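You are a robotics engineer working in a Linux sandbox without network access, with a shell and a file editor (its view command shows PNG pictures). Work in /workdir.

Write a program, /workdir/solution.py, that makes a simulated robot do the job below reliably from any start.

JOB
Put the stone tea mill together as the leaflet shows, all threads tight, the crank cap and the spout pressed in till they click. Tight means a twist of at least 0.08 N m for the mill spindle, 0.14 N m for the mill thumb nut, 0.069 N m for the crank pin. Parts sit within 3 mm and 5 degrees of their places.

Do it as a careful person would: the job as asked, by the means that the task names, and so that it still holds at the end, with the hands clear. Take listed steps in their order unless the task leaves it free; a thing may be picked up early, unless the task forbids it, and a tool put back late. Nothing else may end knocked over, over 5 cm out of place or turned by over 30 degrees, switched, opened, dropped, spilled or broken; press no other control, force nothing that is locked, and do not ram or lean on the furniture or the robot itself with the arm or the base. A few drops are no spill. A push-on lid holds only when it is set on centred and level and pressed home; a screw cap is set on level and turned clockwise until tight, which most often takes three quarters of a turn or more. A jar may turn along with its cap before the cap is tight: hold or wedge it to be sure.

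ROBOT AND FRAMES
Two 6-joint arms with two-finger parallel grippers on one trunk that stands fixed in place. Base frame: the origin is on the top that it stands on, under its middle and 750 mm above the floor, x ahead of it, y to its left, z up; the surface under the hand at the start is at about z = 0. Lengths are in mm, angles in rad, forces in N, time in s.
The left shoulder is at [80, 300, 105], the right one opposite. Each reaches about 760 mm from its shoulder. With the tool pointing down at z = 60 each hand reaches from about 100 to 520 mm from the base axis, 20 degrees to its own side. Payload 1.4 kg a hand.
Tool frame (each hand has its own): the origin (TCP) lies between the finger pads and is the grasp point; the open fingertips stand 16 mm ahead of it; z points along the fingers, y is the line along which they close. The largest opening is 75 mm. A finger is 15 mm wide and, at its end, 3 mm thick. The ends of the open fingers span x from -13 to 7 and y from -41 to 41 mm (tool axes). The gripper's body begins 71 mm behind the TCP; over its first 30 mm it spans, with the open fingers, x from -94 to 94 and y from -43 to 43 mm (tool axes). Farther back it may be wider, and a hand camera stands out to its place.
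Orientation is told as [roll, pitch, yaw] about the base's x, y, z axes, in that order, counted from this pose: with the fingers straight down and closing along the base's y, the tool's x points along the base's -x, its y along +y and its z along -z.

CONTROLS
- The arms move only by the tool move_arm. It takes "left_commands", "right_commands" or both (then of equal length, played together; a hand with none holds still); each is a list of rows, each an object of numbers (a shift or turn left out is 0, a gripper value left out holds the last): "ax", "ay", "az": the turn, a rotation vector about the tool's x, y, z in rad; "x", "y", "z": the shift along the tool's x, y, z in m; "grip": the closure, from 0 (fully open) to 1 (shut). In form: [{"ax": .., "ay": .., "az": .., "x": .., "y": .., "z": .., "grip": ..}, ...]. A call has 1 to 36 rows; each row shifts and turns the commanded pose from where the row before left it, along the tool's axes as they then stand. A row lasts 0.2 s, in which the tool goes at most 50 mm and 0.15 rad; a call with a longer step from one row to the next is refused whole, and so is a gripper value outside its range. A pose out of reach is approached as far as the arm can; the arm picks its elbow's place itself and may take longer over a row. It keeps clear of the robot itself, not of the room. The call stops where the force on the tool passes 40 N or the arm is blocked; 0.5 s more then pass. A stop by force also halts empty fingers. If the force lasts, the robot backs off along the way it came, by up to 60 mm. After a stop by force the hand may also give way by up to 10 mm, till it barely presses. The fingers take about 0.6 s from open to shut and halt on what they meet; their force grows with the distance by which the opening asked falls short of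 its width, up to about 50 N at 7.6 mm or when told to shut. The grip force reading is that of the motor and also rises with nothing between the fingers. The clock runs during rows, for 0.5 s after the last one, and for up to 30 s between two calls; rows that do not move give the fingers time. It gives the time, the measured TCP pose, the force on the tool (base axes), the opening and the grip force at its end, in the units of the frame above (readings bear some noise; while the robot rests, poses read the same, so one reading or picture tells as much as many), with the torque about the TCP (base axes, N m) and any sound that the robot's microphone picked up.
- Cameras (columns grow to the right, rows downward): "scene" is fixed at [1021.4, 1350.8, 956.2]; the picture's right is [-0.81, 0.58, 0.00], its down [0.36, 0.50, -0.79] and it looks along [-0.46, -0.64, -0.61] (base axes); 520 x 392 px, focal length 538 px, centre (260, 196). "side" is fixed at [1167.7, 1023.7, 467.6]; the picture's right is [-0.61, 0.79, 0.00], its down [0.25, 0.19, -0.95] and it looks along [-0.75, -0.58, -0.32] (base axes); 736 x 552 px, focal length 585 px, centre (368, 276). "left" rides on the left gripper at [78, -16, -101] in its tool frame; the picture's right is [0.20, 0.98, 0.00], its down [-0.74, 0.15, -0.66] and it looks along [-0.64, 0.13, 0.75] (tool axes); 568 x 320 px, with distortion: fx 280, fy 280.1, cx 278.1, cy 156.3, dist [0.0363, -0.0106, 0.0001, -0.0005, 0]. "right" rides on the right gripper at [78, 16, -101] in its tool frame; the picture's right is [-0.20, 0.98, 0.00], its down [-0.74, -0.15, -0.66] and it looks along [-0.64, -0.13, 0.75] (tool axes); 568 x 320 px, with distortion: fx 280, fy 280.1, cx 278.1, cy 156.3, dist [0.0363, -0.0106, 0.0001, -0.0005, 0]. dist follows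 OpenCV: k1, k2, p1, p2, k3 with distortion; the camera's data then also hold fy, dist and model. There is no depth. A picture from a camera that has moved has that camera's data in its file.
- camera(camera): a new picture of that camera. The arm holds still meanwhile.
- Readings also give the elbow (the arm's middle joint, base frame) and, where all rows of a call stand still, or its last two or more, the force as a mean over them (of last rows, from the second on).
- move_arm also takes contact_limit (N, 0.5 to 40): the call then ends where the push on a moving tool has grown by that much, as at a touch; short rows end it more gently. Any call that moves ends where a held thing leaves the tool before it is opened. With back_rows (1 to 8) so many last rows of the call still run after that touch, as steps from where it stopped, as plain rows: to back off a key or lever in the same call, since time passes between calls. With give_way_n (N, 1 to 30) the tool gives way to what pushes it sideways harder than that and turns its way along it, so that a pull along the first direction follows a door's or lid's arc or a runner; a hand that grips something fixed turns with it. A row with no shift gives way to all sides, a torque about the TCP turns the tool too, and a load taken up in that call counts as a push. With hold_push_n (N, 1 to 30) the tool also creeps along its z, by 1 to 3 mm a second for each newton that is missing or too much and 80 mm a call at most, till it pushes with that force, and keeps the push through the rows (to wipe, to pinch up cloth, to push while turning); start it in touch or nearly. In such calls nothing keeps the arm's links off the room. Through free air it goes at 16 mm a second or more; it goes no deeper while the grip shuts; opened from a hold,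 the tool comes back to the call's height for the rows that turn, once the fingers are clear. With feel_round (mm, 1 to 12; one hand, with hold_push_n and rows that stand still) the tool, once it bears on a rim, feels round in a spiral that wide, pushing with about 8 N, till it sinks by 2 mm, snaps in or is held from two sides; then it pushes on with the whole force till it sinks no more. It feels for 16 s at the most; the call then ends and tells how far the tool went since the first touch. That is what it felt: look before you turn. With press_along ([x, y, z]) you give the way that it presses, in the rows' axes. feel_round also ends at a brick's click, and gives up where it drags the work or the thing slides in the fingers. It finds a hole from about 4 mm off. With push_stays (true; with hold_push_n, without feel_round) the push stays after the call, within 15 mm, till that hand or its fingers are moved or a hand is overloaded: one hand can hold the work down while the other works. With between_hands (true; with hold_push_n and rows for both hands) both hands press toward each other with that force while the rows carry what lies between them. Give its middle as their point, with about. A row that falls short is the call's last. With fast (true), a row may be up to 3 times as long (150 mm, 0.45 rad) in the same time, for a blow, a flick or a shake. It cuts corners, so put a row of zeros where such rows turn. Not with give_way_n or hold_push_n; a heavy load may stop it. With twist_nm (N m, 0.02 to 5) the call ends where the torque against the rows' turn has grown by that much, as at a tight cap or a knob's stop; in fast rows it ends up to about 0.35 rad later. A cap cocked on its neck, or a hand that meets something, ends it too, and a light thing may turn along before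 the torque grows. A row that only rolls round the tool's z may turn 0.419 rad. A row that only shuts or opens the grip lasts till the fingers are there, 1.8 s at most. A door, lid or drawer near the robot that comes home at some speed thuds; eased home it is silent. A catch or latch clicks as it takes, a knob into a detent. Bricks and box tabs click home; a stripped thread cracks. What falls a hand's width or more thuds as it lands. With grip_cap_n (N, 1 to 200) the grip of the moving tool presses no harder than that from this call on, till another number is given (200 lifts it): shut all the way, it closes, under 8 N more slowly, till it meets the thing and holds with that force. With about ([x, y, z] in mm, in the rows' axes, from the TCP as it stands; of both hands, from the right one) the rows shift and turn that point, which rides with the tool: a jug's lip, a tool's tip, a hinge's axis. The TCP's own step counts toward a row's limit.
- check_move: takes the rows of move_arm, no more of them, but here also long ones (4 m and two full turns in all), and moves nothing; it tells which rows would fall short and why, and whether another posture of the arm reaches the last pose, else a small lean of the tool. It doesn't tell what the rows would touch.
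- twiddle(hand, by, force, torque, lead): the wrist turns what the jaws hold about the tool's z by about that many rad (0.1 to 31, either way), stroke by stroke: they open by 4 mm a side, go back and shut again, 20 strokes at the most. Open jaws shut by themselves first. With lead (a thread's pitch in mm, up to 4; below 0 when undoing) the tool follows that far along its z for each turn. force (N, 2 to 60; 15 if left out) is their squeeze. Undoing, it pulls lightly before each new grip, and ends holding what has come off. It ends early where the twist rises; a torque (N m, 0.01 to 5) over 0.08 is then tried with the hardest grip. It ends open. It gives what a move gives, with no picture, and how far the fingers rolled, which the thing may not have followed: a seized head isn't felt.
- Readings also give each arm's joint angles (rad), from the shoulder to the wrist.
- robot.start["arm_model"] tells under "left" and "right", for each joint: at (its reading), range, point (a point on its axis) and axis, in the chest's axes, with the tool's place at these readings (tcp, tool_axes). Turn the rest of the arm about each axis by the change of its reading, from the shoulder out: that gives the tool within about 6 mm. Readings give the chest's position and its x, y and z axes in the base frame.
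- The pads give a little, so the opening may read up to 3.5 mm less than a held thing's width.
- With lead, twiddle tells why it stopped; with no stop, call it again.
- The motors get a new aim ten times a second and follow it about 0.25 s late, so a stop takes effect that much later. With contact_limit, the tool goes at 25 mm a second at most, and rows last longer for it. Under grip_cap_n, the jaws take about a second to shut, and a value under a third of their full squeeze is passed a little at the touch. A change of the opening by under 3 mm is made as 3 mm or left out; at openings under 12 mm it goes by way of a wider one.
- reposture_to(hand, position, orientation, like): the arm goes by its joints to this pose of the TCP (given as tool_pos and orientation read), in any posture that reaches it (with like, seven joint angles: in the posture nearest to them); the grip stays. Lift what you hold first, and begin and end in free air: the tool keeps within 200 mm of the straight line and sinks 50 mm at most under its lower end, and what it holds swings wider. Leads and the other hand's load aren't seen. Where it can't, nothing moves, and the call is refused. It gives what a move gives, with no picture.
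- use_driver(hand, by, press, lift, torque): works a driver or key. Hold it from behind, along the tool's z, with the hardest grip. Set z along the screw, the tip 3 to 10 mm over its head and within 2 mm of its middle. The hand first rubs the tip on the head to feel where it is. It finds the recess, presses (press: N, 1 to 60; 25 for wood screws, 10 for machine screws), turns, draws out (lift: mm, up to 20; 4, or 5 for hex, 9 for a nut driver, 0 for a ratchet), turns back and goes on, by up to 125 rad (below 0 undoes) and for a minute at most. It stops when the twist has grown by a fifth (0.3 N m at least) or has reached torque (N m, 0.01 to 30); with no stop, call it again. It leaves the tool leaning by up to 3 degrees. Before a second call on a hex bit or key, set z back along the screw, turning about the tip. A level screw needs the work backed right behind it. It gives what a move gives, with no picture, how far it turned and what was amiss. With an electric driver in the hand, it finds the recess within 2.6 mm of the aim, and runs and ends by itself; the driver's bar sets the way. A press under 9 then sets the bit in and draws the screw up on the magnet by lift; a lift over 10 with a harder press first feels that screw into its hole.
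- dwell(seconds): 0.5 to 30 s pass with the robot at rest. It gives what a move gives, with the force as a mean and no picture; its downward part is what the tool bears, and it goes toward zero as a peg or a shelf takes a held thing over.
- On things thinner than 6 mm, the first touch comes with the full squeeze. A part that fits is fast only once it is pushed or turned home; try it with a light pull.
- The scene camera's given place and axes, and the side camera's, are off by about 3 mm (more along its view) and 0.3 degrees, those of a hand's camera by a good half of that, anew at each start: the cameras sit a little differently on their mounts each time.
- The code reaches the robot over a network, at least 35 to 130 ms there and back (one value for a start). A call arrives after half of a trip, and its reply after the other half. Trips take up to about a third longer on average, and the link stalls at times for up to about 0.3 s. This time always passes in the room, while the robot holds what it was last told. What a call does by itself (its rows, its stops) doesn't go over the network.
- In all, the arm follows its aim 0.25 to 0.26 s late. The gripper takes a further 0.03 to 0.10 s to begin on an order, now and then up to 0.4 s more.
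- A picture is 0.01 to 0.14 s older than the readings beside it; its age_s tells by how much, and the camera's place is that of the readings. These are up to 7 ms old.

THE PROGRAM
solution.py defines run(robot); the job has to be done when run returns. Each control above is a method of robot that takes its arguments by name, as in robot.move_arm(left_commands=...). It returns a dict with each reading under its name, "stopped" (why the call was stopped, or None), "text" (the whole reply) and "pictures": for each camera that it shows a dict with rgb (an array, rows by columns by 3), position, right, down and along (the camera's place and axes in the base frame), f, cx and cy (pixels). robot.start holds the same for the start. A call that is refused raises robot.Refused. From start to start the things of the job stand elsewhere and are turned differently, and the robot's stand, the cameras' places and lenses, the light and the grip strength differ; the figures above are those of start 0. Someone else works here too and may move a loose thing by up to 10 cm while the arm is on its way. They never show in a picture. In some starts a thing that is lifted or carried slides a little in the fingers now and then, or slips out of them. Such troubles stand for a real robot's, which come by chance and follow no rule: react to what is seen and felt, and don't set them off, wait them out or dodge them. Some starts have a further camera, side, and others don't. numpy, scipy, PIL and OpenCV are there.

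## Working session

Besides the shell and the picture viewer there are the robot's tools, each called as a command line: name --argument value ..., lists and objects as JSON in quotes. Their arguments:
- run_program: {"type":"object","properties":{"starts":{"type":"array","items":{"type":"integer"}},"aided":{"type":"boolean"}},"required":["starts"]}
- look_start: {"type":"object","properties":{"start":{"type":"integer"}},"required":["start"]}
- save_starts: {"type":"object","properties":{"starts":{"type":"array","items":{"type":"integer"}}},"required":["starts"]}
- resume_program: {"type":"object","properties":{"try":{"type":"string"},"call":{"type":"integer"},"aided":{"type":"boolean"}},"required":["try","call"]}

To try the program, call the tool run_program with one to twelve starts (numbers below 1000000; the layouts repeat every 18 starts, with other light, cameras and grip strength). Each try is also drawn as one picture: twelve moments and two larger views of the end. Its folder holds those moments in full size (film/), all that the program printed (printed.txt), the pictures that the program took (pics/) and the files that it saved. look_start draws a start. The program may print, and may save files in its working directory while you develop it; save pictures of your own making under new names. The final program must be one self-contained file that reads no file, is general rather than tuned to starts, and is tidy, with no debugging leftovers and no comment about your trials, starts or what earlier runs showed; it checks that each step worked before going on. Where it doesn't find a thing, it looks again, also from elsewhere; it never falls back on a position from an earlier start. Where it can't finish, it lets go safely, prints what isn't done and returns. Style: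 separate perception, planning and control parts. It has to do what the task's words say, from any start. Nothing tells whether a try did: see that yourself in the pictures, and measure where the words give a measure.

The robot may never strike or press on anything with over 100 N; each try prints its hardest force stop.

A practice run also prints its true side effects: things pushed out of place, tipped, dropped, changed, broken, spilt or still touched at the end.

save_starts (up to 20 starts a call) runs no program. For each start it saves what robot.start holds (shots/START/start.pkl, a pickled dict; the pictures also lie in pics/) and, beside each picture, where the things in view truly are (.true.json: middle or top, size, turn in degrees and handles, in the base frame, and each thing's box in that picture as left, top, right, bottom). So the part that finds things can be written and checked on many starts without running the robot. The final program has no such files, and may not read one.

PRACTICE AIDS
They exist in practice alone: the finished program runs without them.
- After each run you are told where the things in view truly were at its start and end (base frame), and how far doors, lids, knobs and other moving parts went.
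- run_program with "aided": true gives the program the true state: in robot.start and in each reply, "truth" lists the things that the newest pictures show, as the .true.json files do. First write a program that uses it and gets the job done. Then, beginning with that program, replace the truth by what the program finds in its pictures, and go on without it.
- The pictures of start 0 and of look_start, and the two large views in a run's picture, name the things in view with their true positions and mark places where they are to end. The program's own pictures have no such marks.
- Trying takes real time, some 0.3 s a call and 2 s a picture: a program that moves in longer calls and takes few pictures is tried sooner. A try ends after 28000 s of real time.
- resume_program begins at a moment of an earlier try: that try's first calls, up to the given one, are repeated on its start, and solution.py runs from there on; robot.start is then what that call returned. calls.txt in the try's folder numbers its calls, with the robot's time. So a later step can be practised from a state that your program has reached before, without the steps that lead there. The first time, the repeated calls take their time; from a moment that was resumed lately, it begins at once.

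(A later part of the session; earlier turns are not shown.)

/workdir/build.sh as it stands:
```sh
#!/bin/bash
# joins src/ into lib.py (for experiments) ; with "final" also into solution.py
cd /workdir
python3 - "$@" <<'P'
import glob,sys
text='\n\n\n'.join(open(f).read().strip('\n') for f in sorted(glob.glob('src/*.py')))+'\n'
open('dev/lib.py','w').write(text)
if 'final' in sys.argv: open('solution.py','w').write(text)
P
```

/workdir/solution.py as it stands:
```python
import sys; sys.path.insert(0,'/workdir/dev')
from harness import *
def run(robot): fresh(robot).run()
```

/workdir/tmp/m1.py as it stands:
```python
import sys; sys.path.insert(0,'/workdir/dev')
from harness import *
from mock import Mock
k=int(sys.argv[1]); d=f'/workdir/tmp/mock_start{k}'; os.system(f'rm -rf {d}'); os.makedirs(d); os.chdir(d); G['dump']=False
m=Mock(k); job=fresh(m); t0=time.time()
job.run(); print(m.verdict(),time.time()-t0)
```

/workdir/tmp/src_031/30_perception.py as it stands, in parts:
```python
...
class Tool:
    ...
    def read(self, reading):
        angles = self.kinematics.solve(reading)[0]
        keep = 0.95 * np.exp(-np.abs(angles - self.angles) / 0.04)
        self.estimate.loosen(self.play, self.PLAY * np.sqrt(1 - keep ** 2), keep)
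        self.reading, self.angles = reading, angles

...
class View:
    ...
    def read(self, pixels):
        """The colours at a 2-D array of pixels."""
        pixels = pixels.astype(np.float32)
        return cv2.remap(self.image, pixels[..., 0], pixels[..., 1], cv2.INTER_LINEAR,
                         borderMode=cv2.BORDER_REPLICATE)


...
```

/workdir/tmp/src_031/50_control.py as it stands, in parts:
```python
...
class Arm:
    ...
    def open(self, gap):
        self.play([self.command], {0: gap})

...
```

```bash
cd /workdir; cat tmp/m1_0.txt | tail -3; sed -n 362,610p src/60_job.py; ./build.sh final; python3 -c "import ast;ast.parse(open('solution.py').read())"; grep -n "open(\|import " solution.py | head -30
```

```text
        thing = self.scene[step.name]
        arm, lean, *ends = self.planner.strokes(step)
        grasp, middle = hold(step.tip, lean), np.mean(ends)
        self.reach_for(arm, thing, inverse(thing.pose) @ upright(*thing.pose[:3, 3], middle) @ grasp, gap)
        for k, way in enumerate((-1, 1)):
            while not arm.allows(self.arc(arm, thing.pose[:3, 3], grasp, middle, ends[k] + 0.05 * way)):
                ends[k] -= 0.15 * way
                if (ends[k] - middle) * way < 0:
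                    raise Blocked(f"the {arm.side} arm can't turn the {thing.name}")
        return arm, grasp, ends[0], middle, ends[1]

    def screw(self, step):
        """Turn a part stroke by stroke until it is down and the twist has stayed high for three strokes."""
        thing, gap = self.scene[step.name], step.width + 18
        arm, grasp, low, middle, high = self.take_for_turning(step, gap)

        def tool(azimuth):
            return upright(*thing.pose[:3, 3], azimuth) @ grasp

        def azimuth():
            return middle + wrap(yaw_of(arm.pose @ inverse(grasp)) - middle)

        start, firm = middle, 0
        for count in range(20 + int(50 / (high - low))):
            arm.close(step.force)
            if not arm.spans(step.width):
                self.doubt(thing)
                raise Trouble(f"the fingers missed the {thing.name}")
            end = max(low, start - 0.45) if firm else low
            why = arm.attempt([arm.command] + self.arc(arm, thing.pose[:3, 3], grasp, start, end),
                              **({} if firm else dict(twist_nm=0.12)))
            if why and "torque" not in why:
                raise Blocked(f"the {arm.side} arm {why}")
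            turned = start - azimuth()
            self.turned += turned
            firm = firm + 1 if why or arm.sense("ft_torque")[2] > 0.13 else 0
            if not firm and self.misfit(step)[1] > 0:
                thing.nominal = shift(z=-0.9 * turned / (2 * np.pi)) @ thing.nominal
            if count % 4 == 0 or firm:
                thing.loosen(spread(0.3, 0.5, 0.005, 0))
                self.look(arm, *self.bearers(thing))
            if firm >= 3:
                if self.turned > 5.5 * 2 * np.pi or self.misfit(step)[1] < 1.5:
                    return self.let_go(arm)
                firm = 0
            arm.open(gap)
            start = min(high, azimuth() + 0.45) if firm else high
            arm.play(straight(arm.command, arm.command_for(tool(azimuth())))
                     + self.arc(arm, thing.pose[:3, 3], grasp, azimuth(), start, 0.25), fast=True)
            arm.settle(tool(start), PAD, 2.2, 1.5, 1)
        raise Trouble(f"the {thing.name} doesn't get tight")

    def align(self, step):
        """Turn the runner by its hub until the crank points away from the spout."""
        for _ in range(6):
            self.inspect(self.crank)
            miss = wrap(yaw_of(self.mill.pose) - yaw_of(self.runner.pose))
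            if abs(miss) < (6 if step is RUNNER else 2.5) * DEG:
                return
            arm, grasp, low, middle, high = self.take_for_turning(RUNNER, opening(RUNNER.width))
            swing, place = np.clip(miss, low - high, high - low), self.runner.pose[:3, 3]
            start = np.clip(middle, low - min(swing, 0), high - max(swing, 0))
            arm.play([arm.command] + self.arc(arm, place, grasp, middle, start))
            arm.close(45)
            self.runner.loosen(spread(0.3, 0.2, 0.003, 0.05), twist=np.r_[0, 0, 0, 0, 0, 0.93 * swing])
            arm.play(self.arc(arm, place, grasp, start, start + swing))
            arm.open(opening(RUNNER.width))
            arm.play(self.arc(arm, place, grasp, start + swing, middle))
            self.let_go(arm)
        raise Trouble("the crank doesn't turn")

    def swing(self, _step):
        """Where no hand could bring the spout in level, push the mill round by its board's front corner."""
        for _ in range(3):
            angle = self.planner.swing()
            if abs(angle) < DEG:
                return
            self.shove(angle)

    def shove(self, angle):
        """Keep asking the hand to be a little inside the board: the push grows until the mill gives way."""
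        mill, way = self.mill, np.sign(angle)
        arm, tool = self.planner.shove(angle)
        goal, lever = yaw_of(mill.pose) + angle, carry(tool, TIP)[0] - PIVOT[0, 3]

        def inside(depth, height=0.0):
            return mill.pose @ shift(0, way * depth, height) @ tool

        self.travel(arm, self.planner.room(arm).backed(inside(-16, 20), 30), 0.0, inside(-16))
        self.look(arm, mill)
        arm.go(inside(-16, 20))
        arm.go(inside(-16), 8)
        arm.settle(inside(-16), TIP, 3, 1.5)
        arm.go(inside(0), 6)
        for _ in range(14 + int(abs(angle) * lever / 6)):
            arm.go(inside(10), 6)
            _, depth, rise = carry(inverse(mill.pose) @ arm.pose, TIP) - carry(tool, TIP)
            if rise > 8:
                break
            swing = way * max(way * depth, 0) / lever
            mill.loosen(spread(30, 0, 0, 0.12) * np.sqrt(swing * angle), mill.local @ PIVOT, np.r_[[0] * 5, swing])
            if way * wrap(goal - yaw_of(mill.pose)) < DEG:
                break
        arm.relax()
        arm.go(inside(-14))
        arm.go(inside(-14, 25))
        with suppress(Trouble):
            self.inspect(mill)
        self.survey([mill])

    @staticmethod
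    def push(arm, point, most, enough=lambda force: False):
        """Press down at a point of the tool, harder and harder, until it clicks or the hand slips off."""
        start = carry(arm.pose, point)
        for force in range(4, most + 1, 4):
            if arm.clicked or arm.attempt(arm.bearing(-force, point)) or enough(force):
                break
            if np.linalg.norm(carry(arm.pose, point) - start) > 12 + force / 3 or arm.sense("ft_force")[2] > 34:
                break
        arm.attempt(arm.bearing(0.0))

    def press(self, step):
        """Push a part home with the shut fingertips."""
        thing = self.scene[step.name]
        if not self.clicked(step):
            arm, tool = self.planner.poke(step)
            above = self.planner.seat(step) @ shift(z=20) @ tool
            self.travel(arm, self.planner.room(arm).backed(above, 25), 0.0, self.planner.seat(step) @ tool)
            self.look(arm, *self.bearers(thing), thing)
            above = self.planner.seat(step) @ shift(z=14) @ tool
            arm.go(above)
            arm.settle(above, TIP, 1.0, 3)
            arm.go(self.planner.seat(step) @ tool, 5)
            self.push(arm, TIP, 44)
            arm.slide(20 * UP)
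            arm.go(self.planner.room(arm).backed(arm.pose, 30))
            thing.loosen(spread(1, 2, 0.03, 0))
            self.look(arm, *self.bearers(thing), thing)
        if not self.clicked(step):
            raise Trouble(f"the {thing.name} doesn't click")

    # ---- the steps -----------------------------------------------------------------------------------

    @reckoning()
    def work(self, step):
        """Do what is left of a step."""
        thing = self.scene[step.name]
        self.survey([self.mill, thing])
        for needed in (self.mill, thing):
            if needed.lost:
                for other in [other for other in self.scene.found if not other.parent]:
                    self.doubt(other)
                raise Missing(f"the {needed.name} isn't to be found")
        if self.seated(step):
            self.inspect(thing)
        if not self.seated(step):
            self.done.discard(step)
            if step.prepare and not thing.rides_on(Tool):
                getattr(self, step.prepare)(step)
            self.bring(step)
        if step not in self.done:
            if step.finish:
                getattr(self, step.finish)(step)
            turn_left = yaw_of(thing.local) * (step is RUNNER)
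            thing.put(thing.parent, upright(*step.seat, turn_left), spread(0.4, 0.4, 0.004, 0.02 * (step is RUNNER)))
            self.done.add(step)

    def recover(self, step, trouble):
        """Get the working hand clear, and note what has become of the part."""
        arm, thing = self.active, self.scene[step.name]
        if isinstance(trouble, Stuck):
            self.scene.forget_unsure()
            if not thing.rides_on(Tool):
                return self.doubt(thing)
        if arm is None:
            return
        if arm.aim is not None:
            arm.failures.append((arm.aim, 2 * BARRED if isinstance(trouble, Blocked) else 2.0))
        held = thing.parent is arm.tool
        arm.pause()
        if arm.strain > 10:
            arm.relax()
        if held:
            if arm.holds:
                self.fumbles += max(trouble.weight, 1)
                return self.lift(step, arm)
            thing.put(None, shift(*thing.pose[:2, 3]), np.zeros(6))
            thing.trust = Thing.LOST
        if held or self.planner.room(arm).judge(arm.pose[None], FULL_GAP)[0][0] < 25:
            self.let_go(arm)

    def fit(self, step):
        """Work at a step until it is done. Return what stands in the way, or None."""
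        for arm in self.arms:
            arm.failures, arm.clicked = [], False
        patience = self.PATIENCE
        while True:
            try:
                return self.work(step)
            except Trouble as trouble:
                with suppress(Trouble):
                    self.recover(step, trouble)
                patience -= trouble.weight
                if patience <= 0:
                    return trouble

    def review(self, step):
        """Look at a loose part once more, and put it back if it has been moved. Return what is amiss, or None."""
        thing = self.scene[step.name]
        with suppress(Trouble):
            return self.inspect(thing)
        with suppress(Trouble):
            self.survey([thing])
        if thing.lost:
            return Trouble("it can't be seen on its seat")
        return self.fit(step) if self.misfit(step)[0] > 15 else None

    def leave(self):
        """Put down what is still held, and take the hands away."""
        for step, arm, _ in itertools.product(STEPS, self.arms, range(self.FUMBLES + 2)):
            try:
                if self.scene[step.name].parent is arm.tool:
                    self.put_down(step, arm, self.planner.put_aside(step, arm))
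            except Trouble as trouble:
                with suppress(Trouble):
                    self.recover(step, trouble)
        with suppress(Trouble):
            self.park()

    def run(self):
        with suppress(Trouble), reckoning():
            self.finder.scan(View(self.robot.start["pictures"]["scene"], self.overhead))
        for arm in self.arms:
            arm.attempt(straight(arm.command, rest_pose(arm)))
        with suppress(Trouble):
            self.survey(list(self.scene.things.values()))
        for act, step in [(self.fit, step) for step in STEPS] + [(self.review, LID), (self.review, SIEVE)]:
            trouble = act(step)
            if trouble:
                self.done.discard(step)
                print(f"Stopped at the {step.name}: {trouble}.")
                break
        self.leave()
        missing = [step.name for step in STEPS if step not in self.done]
        print("Not fitted: " + ", ".join(missing) + "." if missing else "The mill is put together.")


def run(robot):
    Assembly(robot).run()
7:import itertools
8:import re
9:from collections import defaultdict
10:from contextlib import contextmanager, suppress
11:from dataclasses import dataclass
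12:from functools import cached_property, partial
14:import cv2
15:import numpy as np
16:from scipy.spatial import ConvexHull, Delaunay
17:from scipy.spatial.transform import Rotation
2157:    def open(self, gap):
2438:            arm.open(opening(arm.gap + 1, NARROW))
2651:            arm.open(gap)
2672:            arm.open(opening(RUNNER.width))
```

```bash
cd /workdir; sleep 100; cat tmp/m1_0.txt; pgrep -af m1.py; tail -n 5 tmp/mock_start0/log.txt
```

```text
The mill is put together.
([], np.float64(0.1), 732) 228.62336897850037
 623        need lid=0.91 guesses 0 moved (-0.1,0.0,0.0) 0.0deg
 625  727.3 l look_out.travel      n9  p(186,606,308) lag(0.0,0.0,-0.0) F(0,0,0) Tz0.04 g75.0/0  
 626        look inspect.look     cam(0.1,-0.1,0.0) base=0.95 stone=1.00 bowl=0.59 spout=0.91 leaflet=1.00 
 626        need sieve=0.99 guesses 0 moved (-0.1,0.0,-0.0) 0.0deg
 628  732.4 l park.travel          n22 p(333,399,330) lag(0.0,0.0,-0.0) F(0,0,0) Tz0.04 g75.0/0  
```

run_program --starts '[108,109,110,111,112,113,114,115,116,117,118,119]'

```text
start 108: the program ran to its end; ended at 1158 s after 748 calls; force stops 0; side effects: none; picture: runs/031_start108/film.png
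truly, at the start (base frame, mm): mill base middle [278.0, 500.0, 55.0], turned 89.0 degrees; brass sleeve middle [271.0, 318.0, 30.0], turned 93.0 degrees; runner stone middle [468.0, 688.0, 23.0], turned -112.0 degrees; crank grip middle [339.0, 321.0, 32.0], turned 93.0 degrees; copper hopper middle [117.0, 558.0, 25.0], turned 119.0 degrees; hopper lid middle [203.0, 826.0, 17.0], turned 74.0 degrees; powder bowl middle [517.0, 156.0, 17.0], turned 88.0 degrees; powder sieve middle [415.0, 155.0, 9.0], turned 69.0 degrees; mill spindle middle [275.0, 250.0, 40.0], turned 93.0 degrees; mill thumb nut middle [410.0, 256.0, 18.0], turned 93.0 degrees; crank pin middle [343.0, 253.0, 43.0], turned 93.0 degrees; crank cap middle [407.0, 324.0, 18.0], turned 93.0 degrees; bamboo spout middle [462.0, 421.0, 9.0], turned 103.0 degrees; paper cup middle [388.0, -293.0, 73.0], turned 101.0 degrees; peg board middle [341.0, 287.0, 10.0], turned 93.0 degrees; paper cup middle [397.0, -53.0, 73.0], turned 102.0 degrees
truly, at the end (base frame, mm): mill base middle [240.0, 502.0, 55.0], turned 108.0 degrees; brass sleeve middle [252.0, 465.0, 120.0], turned 107.0 degrees; runner stone middle [259.0, 442.0, 123.0], turned 107.0 degrees; crank grip middle [276.0, 388.0, 160.0], turned 65.0 degrees; copper hopper middle [253.0, 464.0, 157.0], turned 107.0 degrees; hopper lid middle [253.0, 464.0, 192.0], turned 47.0 degrees; powder bowl middle [213.0, 583.0, 29.0], turned -119.0 degrees; powder sieve middle [213.0, 583.0, 48.0], turned -108.0 degrees; mill spindle middle [252.0, 464.0, 130.0], turned 139.0 degrees; mill thumb nut middle [252.0, 464.0, 156.0], turned 154.0 degrees; crank pin middle [275.0, 387.0, 159.0], turned 133.0 degrees; crank cap middle [275.0, 387.0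, 191.0], turned 123.0 degrees; bamboo spout middle [227.0, 542.0, 73.0], turned 108.0 degrees; paper cup middle [388.0, -293.0, 73.0], turned 101.0 degrees; peg board middle [338.0, 289.0, 10.0], turned 92.0 degrees; paper cup middle [397.0, -53.0, 73.0], turned 102.0 degrees
The mill is put together.

start 109: the program ran to its end; ended at 1222 s after 813 calls; force stops 0; side effects: none; picture: runs/031_start109/film.png
truly, at the start (base frame, mm): mill base middle [315.0, -73.0, 55.0], turned -93.0 degrees; brass sleeve middle [320.0, 112.0, 30.0], turned -89.0 degrees; runner stone middle [229.0, -313.0, 23.0], turned 96.0 degrees; crank grip middle [252.0, 111.0, 32.0], turned -89.0 degrees; copper hopper middle [506.0, -213.0, 25.0], turned -112.0 degrees; hopper lid middle [441.0, -339.0, 17.0], turned -107.0 degrees; powder bowl middle [75.0, 122.0, 17.0], turned -107.0 degrees; powder sieve middle [169.0, 262.0, 9.0], turned -106.0 degrees; mill spindle middle [319.0, 180.0, 40.0], turned -89.0 degrees; mill thumb nut middle [183.0, 177.0, 18.0], turned -89.0 degrees; crank pin middle [251.0, 179.0, 43.0], turned -89.0 degrees; crank cap middle [184.0, 109.0, 18.0], turned -89.0 degrees; bamboo spout middle [178.0, -129.0, 9.0], turned -115.0 degrees; peg board middle [251.0, 145.0, 10.0], turned -89.0 degrees; paper cup middle [203.0, 453.0, 73.0], turned -78.0 degrees; leaflet middle [665.0, -126.0, 133.0], turned -89.0 degrees
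truly, at the end (base frame, mm): mill base middle [315.0, -73.0, 55.0], turned -93.0 degrees; brass sleeve middle [317.0, -33.0, 120.0], turned -92.0 degrees; runner stone middle [319.0, -10.0, 123.0], turned -95.0 degrees; crank grip middle [324.0, 47.0, 160.0], turned -99.0 degrees; copper hopper middle [318.0, -32.0, 157.0], turned -85.0 degrees; hopper lid middle [318.0, -31.0, 192.0], turned -65.0 degrees; powder bowl middle [312.0, -156.0, 29.0], turned -139.0 degrees; powder sieve middle [312.0, -156.0, 48.0], turned 176.0 degrees; mill spindle middle [317.0, -33.0, 130.0], turned -109.0 degrees; mill thumb nut middle [317.0, -33.0, 156.0], turned -123.0 degrees; crank pin middle [324.0, 47.0, 159.0], turned -107.0 degrees; crank cap middle [324.0, 47.0, 191.0], turned -100.0 degrees; bamboo spout middle [313.0, -114.0, 73.0], turned -92.0 degrees; paper cup middle [203.0, 453.0, 73.0], turned -78.0 degrees; paper cup middle [212.0, 692.0, 73.0], turned -80.0 degrees; peg board middle [251.0, 142.0, 10.0], turned -89.0 degrees
The mill is put together.

start 110: the program ran to its end; ended at 1211 s after 732 calls; force stops 0; side effects: none; picture: runs/031_start110/film.png
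truly, at the start (base frame, mm): mill base middle [257.0, -131.0, 55.0], turned -89.0 degrees; brass sleeve middle [262.0, 50.0, 30.0], turned -93.0 degrees; runner stone middle [170.0, -370.0, 23.0], turned 89.0 degrees; crank grip middle [194.0, 54.0, 32.0], turned -93.0 degrees; copper hopper middle [357.0, -342.0, 25.0], turned -74.0 degrees; hopper lid middle [352.0, -463.0, 17.0], turned -58.0 degrees; powder bowl middle [21.0, 138.0, 17.0], turned -127.0 degrees; powder sieve middle [182.0, 249.0, 9.0], turned -115.0 degrees; mill spindle middle [266.0, 118.0, 40.0], turned -93.0 degrees; mill thumb nut middle [130.0, 125.0, 18.0], turned -93.0 degrees; crank pin middle [198.0, 122.0, 43.0], turned -93.0 degrees; crank cap middle [127.0, 57.0, 18.0], turned -93.0 degrees; bamboo spout middle [58.0, -122.0, 9.0], turned -112.0 degrees; paper cup middle [153.0, 403.0, 73.0], turned -78.0 degrees; leaflet middle [578.0, -85.0, 133.0], turned -90.0 degrees; peg board middle [196.0, 88.0, 10.0], turned -93.0 degrees
truly, at the end (base frame, mm): mill base middle [257.0, -131.0, 55.0], turned -89.0 degrees; brass sleeve middle [257.0, -91.0, 120.0], turned -104.0 degrees; runner stone middle [256.0, -69.0, 123.0], turned -87.0 degrees; crank grip middle [253.0, -12.0, 160.0], turned -28.0 degrees; copper hopper middle [257.0, -91.0, 157.0], turned -13.0 degrees; hopper lid middle [257.0, -90.0, 192.0], turned 18.0 degrees; powder bowl middle [259.0, -214.0, 29.0], turned -171.0 degrees; powder sieve middle [259.0, -215.0, 48.0], turned -171.0 degrees; mill spindle middle [257.0, -91.0, 130.0], turned -119.0 degrees; mill thumb nut middle [257.0, -91.0, 156.0], turned -133.0 degrees; crank pin middle [253.0, -12.0, 159.0], turned -105.0 degrees; crank cap middle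 [253.0, -12.0, 191.0], turned -119.0 degrees; bamboo spout middle [258.0, -173.0, 73.0], turned -89.0 degrees; paper cup middle [153.0, 403.0, 73.0], turned -78.0 degrees; paper cup middle [162.0, 642.0, 73.0], turned -80.0 degrees
The mill is put together.

start 111: the program ran to its end; ended at 1191 s after 788 calls; force stops 0; side effects: none; picture: runs/031_start111/film.png
truly, at the start (base frame, mm): mill base middle [279.0, 495.0, 55.0], turned 89.0 degrees; brass sleeve middle [275.0, 304.0, 30.0], turned 92.0 degrees; runner stone middle [425.0, 747.0, 23.0], turned -117.0 degrees; crank grip middle [343.0, 306.0, 32.0], turned 92.0 degrees; copper hopper middle [131.0, 655.0, 25.0], turned 101.0 degrees; hopper lid middle [167.0, 811.0, 17.0], turned 109.0 degrees; powder bowl middle [471.0, 155.0, 17.0], turned 85.0 degrees; powder sieve middle [318.0, 122.0, 9.0], turned 120.0 degrees; mill spindle middle [277.0, 236.0, 40.0], turned 92.0 degrees; mill thumb nut middle [413.0, 239.0, 18.0], turned 92.0 degrees; crank pin middle [345.0, 238.0, 43.0], turned 92.0 degrees; crank cap middle [411.0, 307.0, 18.0], turned 92.0 degrees; bamboo spout middle [430.0, 470.0, 9.0], turned 69.0 degrees; paper cup middle [391.0, -294.0, 73.0], turned 96.0 degrees; peg board middle [344.0, 272.0, 10.0], turned 92.0 degrees; paper cup middle [397.0, -53.0, 73.0], turned 102.0 degrees
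truly, at the end (base frame, mm): mill base middle [251.0, 497.0, 55.0], turned 103.0 degrees; brass sleeve middle [260.0, 458.0, 120.0], turned 103.0 degrees; runner stone middle [264.0, 435.0, 123.0], turned 100.0 degrees; crank grip middle [274.0, 379.0, 160.0], turned 135.0 degrees; copper hopper middle [261.0, 458.0, 157.0], turned 85.0 degrees; hopper lid middle [261.0, 457.0, 192.0], turned 73.0 degrees; powder bowl middle [233.0, 579.0, 29.0], turned -126.0 degrees; powder sieve middle [233.0, 579.0, 48.0], turned -77.0 degrees; mill spindle middle [260.0, 458.0, 130.0], turned 148.0 degrees; mill thumb nut middle [260.0, 458.0, 156.0], turned 148.0 degrees; crank pin middle [274.0, 379.0, 159.0], turned 122.0 degrees; crank cap middle [274.0, 379.0, 191.0], turned 121.0 degrees; bamboo spout middle [241.0, 537.0, 73.0], turned 103.0 degrees; paper cup middle [391.0, -294.0, 73.0], turned 96.0 degrees; peg board middle [342.0, 272.0, 10.0], turned 91.0 degrees; paper cup middle [397.0, -53.0, 73.0], turned 102.0 degrees
The mill is put together.

start 112: the program ran to its end; ended at 1349 s after 865 calls; force stops 0; side effects: none; picture: runs/031_start112/film.png
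truly, at the start (base frame, mm): mill base middle [278.0, 576.0, 55.0], turned 89.0 degrees; brass sleeve middle [277.0, 404.0, 30.0], turned 89.0 degrees; runner stone middle [379.0, 850.0, 23.0], turned -106.0 degrees; crank grip middle [345.0, 403.0, 32.0], turned 89.0 degrees; copper hopper middle [136.0, 787.0, 25.0], turned 53.0 degrees; hopper lid middle [147.0, 906.0, 17.0], turned 101.0 degrees; powder bowl middle [447.0, 238.0, 17.0], turned 116.0 degrees; powder sieve middle [335.0, 254.0, 9.0], turned 89.0 degrees; mill spindle middle [275.0, 336.0, 40.0], turned 89.0 degrees; mill thumb nut middle [411.0, 334.0, 18.0], turned 89.0 degrees; crank pin middle [343.0, 335.0, 43.0], turned 89.0 degrees; crank cap middle [413.0, 402.0, 18.0], turned 89.0 degrees; bamboo spout middle [444.0, 541.0, 9.0], turned 110.0 degrees; paper cup middle [388.0, -192.0, 73.0], turned 100.0 degrees; peg board middle [344.0, 369.0, 10.0], turned 89.0 degrees; paper cup middle [397.0, 47.0, 73.0], turned 102.0 degrees
truly, at the end (base frame, mm): mill base middle [201.0, 555.0, 55.0], turned 129.0 degrees; brass sleeve middle [226.0, 524.0, 120.0], turned 127.0 degrees; runner stone middle [240.0, 506.0, 123.0], turned 127.0 degrees; crank grip middle [274.0, 461.0, 160.0], turned 86.0 degrees; copper hopper middle [227.0, 525.0, 157.0], turned 62.0 degrees; hopper lid middle [228.0, 526.0, 192.0], turned 78.0 degrees; powder bowl middle [148.0, 619.0, 29.0], turned -77.0 degrees; powder sieve middle [148.0, 619.0, 48.0], turned -115.0 degrees; mill spindle middle [226.0, 524.0, 130.0], turned 144.0 degrees; mill thumb nut middle [226.0, 524.0, 156.0], turned 174.0 degrees; crank pin middle [274.0, 460.0, 159.0], turned 140.0 degrees; crank cap middle [274.0, 460.0, 191.0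], turned 145.0 degrees; bamboo spout middle [175.0, 587.0, 73.0], turned 129.0 degrees; peg board middle [344.0, 368.0, 10.0], turned 90.0 degrees; paper cup middle [388.0, -192.0, 73.0], turned 100.0 degrees; paper cup middle [397.0, 47.0, 73.0], turned 102.0 degrees
The mill is put together.

start 113: the program ran to its end; ended at 1191 s after 797 calls; force stops 0; side effects: none; picture: runs/031_start113/film.png
truly, at the start (base frame, mm): mill base middle [281.0, 568.0, 55.0], turned 94.0 degrees; brass sleeve middle [270.0, 389.0, 30.0], turned 90.0 degrees; runner stone middle [375.0, 833.0, 23.0], turned -112.0 degrees; crank grip middle [338.0, 389.0, 32.0], turned 90.0 degrees; copper hopper middle [102.0, 700.0, 25.0], turned 117.0 degrees; hopper lid middle [193.0, 828.0, 17.0], turned 102.0 degrees; powder bowl middle [402.0, 239.0, 17.0], turned 110.0 degrees; powder sieve middle [316.0, 202.0, 9.0], turned 82.0 degrees; mill spindle middle [270.0, 321.0, 40.0], turned 90.0 degrees; mill thumb nut middle [406.0, 321.0, 18.0], turned 90.0 degrees; crank pin middle [338.0, 321.0, 43.0], turned 90.0 degrees; crank cap middle [406.0, 389.0, 18.0], turned 90.0 degrees; bamboo spout middle [470.0, 546.0, 9.0], turned 76.0 degrees; paper cup middle [388.0, -192.0, 73.0], turned 100.0 degrees; peg board middle [338.0, 355.0, 10.0], turned 90.0 degrees; paper cup middle [397.0, 47.0, 73.0], turned 102.0 degrees
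truly, at the end (base frame, mm): mill base middle [213.0, 554.0, 55.0], turned 129.0 degrees; brass sleeve middle [238.0, 523.0, 120.0], turned 128.0 degrees; runner stone middle [251.0, 505.0, 123.0], turned 127.0 degrees; crank grip middle [286.0, 459.0, 160.0], turned 78.0 degrees; copper hopper middle [238.0, 524.0, 157.0], turned 110.0 degrees; hopper lid middle [239.0, 524.0, 192.0], turned 110.0 degrees; powder bowl middle [161.0, 620.0, 29.0], turned -75.0 degrees; powder sieve middle [162.0, 620.0, 48.0], turned -103.0 degrees; mill spindle middle [238.0, 523.0, 130.0], turned 159.0 degrees; mill thumb nut middle [238.0, 523.0, 156.0], turned 174.0 degrees; crank pin middle [286.0, 459.0, 159.0], turned 156.0 degrees; crank cap middle [286.0, 459.0, 191.0], turned 152.0 degrees; bamboo spout middle [187.0, 586.0, 73.0], turned 128.0 degrees; peg board middle [338.0, 354.0, 10.0], turned 91.0 degrees; paper cup middle [388.0, -192.0, 73.0], turned 100.0 degrees; paper cup middle [397.0, 47.0, 73.0], turned 102.0 degrees
The mill is put together.

start 114: the program ran to its end; ended at 1304 s after 837 calls; force stops 0; side effects: none; picture: runs/031_start114/film.png
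truly, at the start (base frame, mm): mill base middle [304.0, 593.0, 55.0], turned 92.0 degrees; brass sleeve middle [286.0, 411.0, 30.0], turned 84.0 degrees; runner stone middle [461.0, 833.0, 23.0], turned -69.0 degrees; crank grip middle [354.0, 404.0, 32.0], turned 84.0 degrees; copper hopper middle [91.0, 676.0, 25.0], turned 54.0 degrees; hopper lid middle [169.0, 817.0, 17.0], turned 93.0 degrees; powder bowl middle [430.0, 214.0, 17.0], turned 99.0 degrees; powder sieve middle [318.0, 237.0, 9.0], turned 88.0 degrees; mill spindle middle [279.0, 344.0, 40.0], turned 84.0 degrees; mill thumb nut middle [414.0, 330.0, 18.0], turned 84.0 degrees; crank pin middle [347.0, 337.0, 43.0], turned 84.0 degrees; crank cap middle [421.0, 397.0, 18.0], turned 84.0 degrees; bamboo spout middle [448.0, 583.0, 9.0], turned 126.0 degrees; paper cup middle [388.0, -192.0, 73.0], turned 100.0 degrees; peg board middle [350.0, 370.0, 10.0], turned 84.0 degrees; paper cup middle [397.0, 47.0, 73.0], turned 102.0 degrees
truly, at the end (base frame, mm): mill base middle [211.0, 581.0, 55.0], turned 138.0 degrees; brass sleeve middle [241.0, 555.0, 120.0], turned 152.0 degrees; runner stone middle [258.0, 539.0, 123.0], turned 136.0 degrees; crank grip middle [299.0, 500.0, 160.0], turned 136.0 degrees; copper hopper middle [242.0, 555.0, 157.0], turned 55.0 degrees; hopper lid middle [243.0, 555.0, 192.0], turned 108.0 degrees; powder bowl middle [148.0, 636.0, 29.0], turned -78.0 degrees; powder sieve middle [148.0, 636.0, 48.0], turned -88.0 degrees; mill spindle middle [241.0, 555.0, 130.0], turned 153.0 degrees; mill thumb nut middle [241.0, 555.0, 156.0], turned -177.0 degrees; crank pin middle [299.0, 500.0, 159.0], turned 152.0 degrees; crank cap middle [299.0, 500.0, 191.0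], turned 152.0 degrees; bamboo spout middle [180.0, 609.0, 73.0], turned 138.0 degrees; peg board middle [349.0, 369.0, 10.0], turned 84.0 degrees; paper cup middle [388.0, -192.0, 73.0], turned 100.0 degrees; paper cup middle [397.0, 47.0, 73.0], turned 102.0 degrees
The mill is put together.

start 115: the program ran to its end; ended at 1154 s after 743 calls; force stops 0; side effects: none; picture: runs/031_start115/film.png
truly, at the start (base frame, mm): mill base middle [299.0, -403.0, 55.0], turned -93.0 degrees; brass sleeve middle [330.0, -189.0, 30.0], turned -90.0 degrees; runner stone middle [246.0, -647.0, 23.0], turned 88.0 degrees; crank grip middle [262.0, -189.0, 32.0], turned -90.0 degrees; copper hopper middle [503.0, -525.0, 25.0], turned -76.0 degrees; hopper lid middle [445.0, -619.0, 17.0], turned -124.0 degrees; powder bowl middle [199.0, -43.0, 17.0], turned -92.0 degrees; powder sieve middle [281.0, -29.0, 9.0], turned -95.0 degrees; mill spindle middle [330.0, -121.0, 40.0], turned -90.0 degrees; mill thumb nut middle [194.0, -121.0, 18.0], turned -90.0 degrees; crank pin middle [262.0, -121.0, 43.0], turned -90.0 degrees; crank cap middle [194.0, -189.0, 18.0], turned -90.0 degrees; bamboo spout middle [152.0, -475.0, 9.0], turned -64.0 degrees; paper cup middle [212.0, 392.0, 73.0], turned -80.0 degrees; peg board middle [262.0, -155.0, 10.0], turned -90.0 degrees; paper cup middle [203.0, 153.0, 73.0], turned -78.0 degrees
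truly, at the end (base frame, mm): mill base middle [298.0, -403.0, 55.0], turned -93.0 degrees; brass sleeve middle [300.0, -363.0, 120.0], turned -123.0 degrees; runner stone middle [303.0, -341.0, 123.0], turned -94.0 degrees; crank grip middle [307.0, -283.0, 160.0], turned -92.0 degrees; copper hopper middle [301.0, -363.0, 157.0], turned -64.0 degrees; hopper lid middle [302.0, -363.0, 192.0], turned -97.0 degrees; powder bowl middle [293.0, -488.0, 29.0], turned 85.0 degrees; powder sieve middle [293.0, -489.0, 48.0], turned 97.0 degrees; mill spindle middle [301.0, -363.0, 130.0], turned -138.0 degrees; mill thumb nut middle [301.0, -363.0, 156.0], turned -154.0 degrees; crank pin middle [307.0, -283.0, 159.0], turned -136.0 degrees; crank cap middle [307.0, -283.0, 191.0], turned -154.0 degrees; bamboo spout middle [296.0, -445.0, 73.0], turned -92.0 degrees; paper cup middle [212.0, 392.0, 73.0], turned -80.0 degrees; paper cup middle [203.0, 153.0, 73.0], turned -78.0 degrees; peg board middle [261.0, -156.0, 10.0], turned -90.0 degrees
The mill is put together.

start 116: the program ran to its end; ended at 2557 s after 591 calls; force stops 0; side effects: none; picture: runs/031_start116/film.png
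truly, at the start (base frame, mm): mill base middle [296.0, -142.0, 55.0], turned -92.0 degrees; brass sleeve middle [317.0, 33.0, 30.0], turned -98.0 degrees; runner stone middle [197.0, -396.0, 23.0], turned 100.0 degrees; crank grip middle [250.0, 43.0, 32.0], turned -98.0 degrees; copper hopper middle [475.0, -289.0, 25.0], turned -106.0 degrees; hopper lid middle [420.0, -382.0, 17.0], turned -96.0 degrees; powder bowl middle [194.0, 248.0, 17.0], turned -67.0 degrees; powder sieve middle [282.0, 205.0, 9.0], turned -90.0 degrees; mill spindle middle [327.0, 101.0, 40.0], turned -98.0 degrees; mill thumb nut middle [192.0, 120.0, 18.0], turned -98.0 degrees; crank pin middle [260.0, 110.0, 43.0], turned -98.0 degrees; crank cap middle [183.0, 53.0, 18.0], turned -98.0 degrees; bamboo spout middle [157.0, -222.0, 9.0], turned -67.0 degrees; paper cup middle [203.0, 403.0, 73.0], turned -78.0 degrees; peg board middle [255.0, 77.0, 10.0], turned -98.0 degrees; leaflet middle [703.0, -127.0, 133.0], turned -88.0 degrees
truly, at the end (base frame, mm): mill base middle [296.0, -142.0, 55.0], turned -92.0 degrees; brass sleeve middle [317.0, 33.0, 30.0], turned -98.0 degrees; runner stone middle [197.0, -396.0, 23.0], turned 100.0 degrees; crank grip middle [250.0, 43.0, 32.0], turned -98.0 degrees; copper hopper middle [475.0, -289.0, 25.0], turned -106.0 degrees; hopper lid middle [420.0, -382.0, 17.0], turned -96.0 degrees; powder bowl middle [194.0, 248.0, 17.0], turned -67.0 degrees; powder sieve middle [282.0, 205.0, 9.0], turned -90.0 degrees; mill spindle middle [329.0, 51.0, 40.0], turned -97.0 degrees; mill thumb nut middle [193.0, 120.0, 18.0], turned -98.0 degrees; crank pin middle [260.0, 110.0, 43.0], turned -98.0 degrees; crank cap middle [183.0, 53.0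, 18.0], turned -98.0 degrees; bamboo spout middle [157.0, -222.0, 9.0], turned -67.0 degrees; paper cup middle [203.0, 403.0, 73.0], turned -78.0 degrees; paper cup middle [212.0, 642.0, 73.0], turned -80.0 degrees
Stopped at the mill spindle: the mill spindle lies otherwise than planned.
Not fitted: mill spindle, brass sleeve, runner stone, mill thumb nut, crank pin, crank grip, crank cap, copper hopper, hopper lid, powder bowl, powder sieve, bamboo spout.

start 117: the program ran to its end; ended at 1484 s after 861 calls; force stops 0; side effects: none; picture: runs/031_start117/film.png
truly, at the start (base frame, mm): mill base middle [308.0, 574.0, 55.0], turned 91.0 degrees; brass sleeve middle [270.0, 389.0, 30.0], turned 90.0 degrees; runner stone middle [432.0, 839.0, 23.0], turned -115.0 degrees; crank grip middle [338.0, 389.0, 32.0], turned 90.0 degrees; copper hopper middle [137.0, 708.0, 25.0], turned 58.0 degrees; hopper lid middle [157.0, 875.0, 17.0], turned 113.0 degrees; powder bowl middle [404.0, 215.0, 17.0], turned 117.0 degrees; powder sieve middle [318.0, 245.0, 9.0], turned 90.0 degrees; mill spindle middle [270.0, 321.0, 40.0], turned 90.0 degrees; mill thumb nut middle [406.0, 321.0, 18.0], turned 90.0 degrees; crank pin middle [338.0, 321.0, 43.0], turned 90.0 degrees; crank cap middle [406.0, 389.0, 18.0], turned 90.0 degrees; bamboo spout middle [445.0, 550.0, 9.0], turned 116.0 degrees; paper cup middle [388.0, -192.0, 73.0], turned 100.0 degrees; peg board middle [338.0, 355.0, 10.0], turned 90.0 degrees; paper cup middle [397.0, 47.0, 73.0], turned 102.0 degrees
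truly, at the end (base frame, mm): mill base middle [231.0, 563.0, 55.0], turned 127.0 degrees; brass sleeve middle [255.0, 531.0, 120.0], turned 126.0 degrees; runner stone middle [268.0, 513.0, 123.0], turned 125.0 degrees; crank grip middle [301.0, 467.0, 160.0], turned -159.0 degrees; copper hopper middle [256.0, 532.0, 157.0], turned 63.0 degrees; hopper lid middle [256.0, 532.0, 192.0], turned 119.0 degrees; powder bowl middle [181.0, 630.0, 29.0], turned -71.0 degrees; powder sieve middle [182.0, 630.0, 48.0], turned -68.0 degrees; mill spindle middle [255.0, 531.0, 130.0], turned 142.0 degrees; mill thumb nut middle [255.0, 531.0, 156.0], turned 157.0 degrees; crank pin middle [301.0, 466.0, 159.0], turned 152.0 degrees; crank cap middle [301.0, 466.0, 191.0], turned -160.0 degrees; bamboo spout middle [206.0, 596.0, 73.0], turned 127.0 degrees; peg board middle [337.0, 352.0, 10.0], turned 91.0 degrees; paper cup middle [388.0, -192.0, 73.0], turned 100.0 degrees; paper cup middle [397.0, 47.0, 73.0], turned 102.0 degrees
The mill is put together.

start 118: the program ran to its end; ended at 1161 s after 709 calls; force stops 0; side effects: none; picture: runs/031_start118/film.png
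truly, at the start (base frame, mm): mill base middle [313.0, -133.0, 55.0], turned -89.0 degrees; brass sleeve middle [315.0, 62.0, 30.0], turned -87.0 degrees; runner stone middle [205.0, -365.0, 23.0], turned 90.0 degrees; crank grip middle [247.0, 58.0, 32.0], turned -87.0 degrees; copper hopper middle [454.0, -244.0, 25.0], turned -111.0 degrees; hopper lid middle [488.0, -338.0, 17.0], turned -106.0 degrees; powder bowl middle [199.0, 227.0, 17.0], turned -106.0 degrees; powder sieve middle [282.0, 241.0, 9.0], turned -86.0 degrees; mill spindle middle [311.0, 129.0, 40.0], turned -87.0 degrees; mill thumb nut middle [175.0, 121.0, 18.0], turned -87.0 degrees; crank pin middle [243.0, 125.0, 43.0], turned -87.0 degrees; crank cap middle [180.0, 53.0, 18.0], turned -87.0 degrees; bamboo spout middle [158.0, -219.0, 9.0], turned -64.0 degrees; paper cup middle [203.0, 403.0, 73.0], turned -78.0 degrees; leaflet middle [666.0, -254.0, 133.0], turned -89.0 degrees; peg board middle [245.0, 91.0, 10.0], turned -87.0 degrees
truly, at the end (base frame, mm): mill base middle [313.0, -133.0, 55.0], turned -89.0 degrees; brass sleeve middle [313.0, -94.0, 120.0], turned -90.0 degrees; runner stone middle [313.0, -70.0, 123.0], turned -90.0 degrees; crank grip middle [314.0, -13.0, 160.0], turned -85.0 degrees; copper hopper middle [312.0, -93.0, 157.0], turned -80.0 degrees; hopper lid middle [313.0, -92.0, 192.0], turned -59.0 degrees; powder bowl middle [315.0, -217.0, 29.0], turned -122.0 degrees; powder sieve middle [315.0, -217.0, 48.0], turned -101.0 degrees; mill spindle middle [313.0, -93.0, 130.0], turned -104.0 degrees; mill thumb nut middle [313.0, -93.0, 156.0], turned -120.0 degrees; crank pin middle [313.0, -13.0, 159.0], turned -102.0 degrees; crank cap middle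 [313.0, -13.0, 191.0], turned -100.0 degrees; bamboo spout middle [314.0, -175.0, 73.0], turned -89.0 degrees; paper cup middle [203.0, 403.0, 73.0], turned -78.0 degrees; paper cup middle [212.0, 642.0, 73.0], turned -80.0 degrees; leaflet middle [666.0, -254.0, 133.0], turned -89.0 degrees
The mill is put together.

start 119: the program ran to its end; ended at 1110 s after 711 calls; force stops 0; side effects: none; picture: runs/031_start119/film.png
truly, at the start (base frame, mm): mill base middle [304.0, -397.0, 55.0], turned -89.0 degrees; brass sleeve middle [320.0, -187.0, 30.0], turned -88.0 degrees; runner stone middle [212.0, -672.0, 23.0], turned 63.0 degrees; crank grip middle [252.0, -189.0, 32.0], turned -88.0 degrees; copper hopper middle [451.0, -537.0, 25.0], turned -97.0 degrees; hopper lid middle [433.0, -705.0, 17.0], turned -78.0 degrees; powder bowl middle [157.0, -25.0, 17.0], turned -66.0 degrees; powder sieve middle [256.0, -1.0, 9.0], turned -94.0 degrees; mill spindle middle [317.0, -119.0, 40.0], turned -88.0 degrees; mill thumb nut middle [182.0, -124.0, 18.0], turned -88.0 degrees; crank pin middle [250.0, -121.0, 43.0], turned -88.0 degrees; crank cap middle [184.0, -192.0, 18.0], turned -88.0 degrees; bamboo spout middle [184.0, -435.0, 9.0], turned -88.0 degrees; paper cup middle [212.0, 392.0, 73.0], turned -80.0 degrees; peg board middle [251.0, -155.0, 10.0], turned -88.0 degrees; paper cup middle [203.0, 153.0, 73.0], turned -78.0 degrees
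truly, at the end (base frame, mm): mill base middle [304.0, -397.0, 55.0], turned -89.0 degrees; brass sleeve middle [302.0, -356.0, 120.0], turned -119.0 degrees; runner stone middle [303.0, -334.0, 123.0], turned -90.0 degrees; crank grip middle [304.0, -276.0, 160.0], turned -77.0 degrees; copper hopper middle [303.0, -357.0, 157.0], turned -81.0 degrees; hopper lid middle [304.0, -357.0, 192.0], turned -45.0 degrees; powder bowl middle [307.0, -480.0, 29.0], turned 97.0 degrees; powder sieve middle [307.0, -480.0, 48.0], turned 87.0 degrees; mill spindle middle [303.0, -357.0, 130.0], turned -132.0 degrees; mill thumb nut middle [303.0, -356.0, 156.0], turned -134.0 degrees; crank pin middle [303.0, -276.0, 159.0], turned -132.0 degrees; crank cap middle [303.0, -276.0, 191.0], turned -84.0 degrees; bamboo spout middle [305.0, -438.0, 73.0], turned -89.0 degrees; paper cup middle [212.0, 392.0, 73.0], turned -80.0 degrees; paper cup middle [203.0, 153.0, 73.0], turned -78.0 degrees; peg board middle [250.0, -157.0, 10.0], turned -88.0 degrees
The mill is put together.
```

```bash
cd /workdir; cp solution.py tmp/solution_031.py; ls runs/031_start116 runs/031_start116/film; ls runs/031_start116/pics | wc -l; head -c 3000 runs/031_start116/calls.txt; cat runs/031_start116/printed.txt
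```

```text
runs/031_start116:
calls.txt
film
film.png
pics
printed.txt
solution.py

runs/031_start116/film:
00_0s.png
01_57s.png
02_130s.png
03_249s.png
04_419s.png
05_660s.png
06_1025s.png
07_1288s.png
08_1523s.png
09_1800s.png
10_2229s.png
11_2557s.png
330
1 9.6 s move_arm
2 11.9 s move_arm
3 12.0 s camera
4 16.9 s check_move
5 20.9 s move_arm
6 20.9 s camera
7 25.9 s check_move
8 30.0 s move_arm
9 30.2 s check_move
10 34.1 s move_arm
11 34.2 s camera
12 38.1 s check_move
13 42.0 s move_arm
14 42.2 s check_move
15 45.3 s move_arm
16 45.4 s camera
17 49.4 s check_move
18 52.6 s move_arm
19 52.7 s check_move
20 57.3 s move_arm
21 57.4 s camera
22 60.3 s check_move
23 64.9 s move_arm
24 65.0 s check_move
25 69.6 s move_arm
26 69.6 s camera
27 70.8 s check_move
28 75.3 s move_arm
29 75.5 s check_move
30 80.0 s move_arm
31 80.1 s camera
32 81.5 s move_arm
33 81.6 s camera
34 82.7 s move_arm
35 83.4 s move_arm
36 84.2 s move_arm
37 84.9 s move_arm
38 86.3 s move_arm
39 87.8 s move_arm
40 88.6 s move_arm
41 88.7 s camera
42 89.1 s check_move
43 91.2 s move_arm
44 92.4 s move_arm
45 93.7 s move_arm
46 95.0 s check_move
47 99.8 s move_arm
48 99.8 s camera
49 113.4 s check_move
50 116.1 s move_arm
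51 116.2 s camera
52 130.4 s check_move
53 134.3 s move_arm
54 134.4 s camera
55 148.2 s check_move
56 152.1 s move_arm
57 152.2 s camera
58 161.5 s check_move
59 165.8 s move_arm
60 165.9 s camera
61 168.3 s check_move
62 172.6 s move_arm
63 172.7 s camera
64 185.5 s check_move
65 189.5 s move_arm
66 189.6 s camera
67 202.0 s check_move
68 205.8 s move_arm
69 205.9 s camera
70 214.8 s check_move
71 217.8 s move_arm
72 217.8 s camera
73 231.3 s check_move
74 234.4 s move_arm
75 234.5 s camera
76 248.7 s check_move
77 251.7 s move_arm
78 251.7 s camera
79 259.1 s check_move
80 262.6 s move_arm
81 262.7 s camera
82 275.7 s check_move
83 280.3 s move_arm
84 280.4 s check_move
85 285.3 s move_arm
86 285.4 s camera
87 298.1 s check_move
88 300.9 s move_arm
89 301.0 s camera
90 314.2 s check_move
91 317.8 s move_arm
92 317.8 s camera
93 326.5 s check_move
94 329.4 s move_arm
95 329.5 s camera
96 343.6 s check_move
97 350.3 s move_arm
98 350.4 s camera
99 357.6 s check_move
100 362.8 s move_arm
101 362.9 s check_move
102 367.9 s move_arm
103 367.9 s camera
104 376.4 s check_move
105 381.4 s move_arm
106 381.4 s camera
107 397.3 s check_move
108 400.2 s move_arm
109 400.3 s camera
110 414.4 s check_move
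111 418.9 s move_arm
112 418.9 s camera
113 440.5 s check_move
114 447.1 s move_arm
115 447.1 s camera
116 450.1 s move_arm
117 451.4 s check_move
118 456.2 s move_arm
119 456.3 s check_move
120 460.5 s move_arm
121 460.6 s camera
122 475.9 s check_move
123 478.6 s move_arm
124 478.7 s camera
125 486.6 s check_move
126 489.4 s move_arm
127 489.5 s camera
128 502.6 s check_move
129 505.0 s move_arm
130 505.1 s camera
131 514.8 s check_move
132 519.3 s move_arm
133 519.3 s camera
134 522.3 s check_move
135 526.4 s move_arm
136 526.5 s camera
137 539.5 s check_move
138 541.2 s move_arm
139 541.3 s camera
140 554.5 s check_move
141 558.2 s move_arm
142 558.3 s camera
143 569.7 s check_move
144 575.7 s move_arm
145 575.8 s check_move
146 581.1 s move_arm
147 581.2 s camera
148 591.9 s check_move
149 596.6 s move_arm
150 596.7 s Stopped at the mill spindle: the mill spindle lies otherwise than planned.
Not fitted: mill spindle, brass sleeve, runner stone, mill thumb nut, crank pin, crank grip, crank cap, copper hopper, hopper lid, powder bowl, powder sieve, bamboo spout.
```

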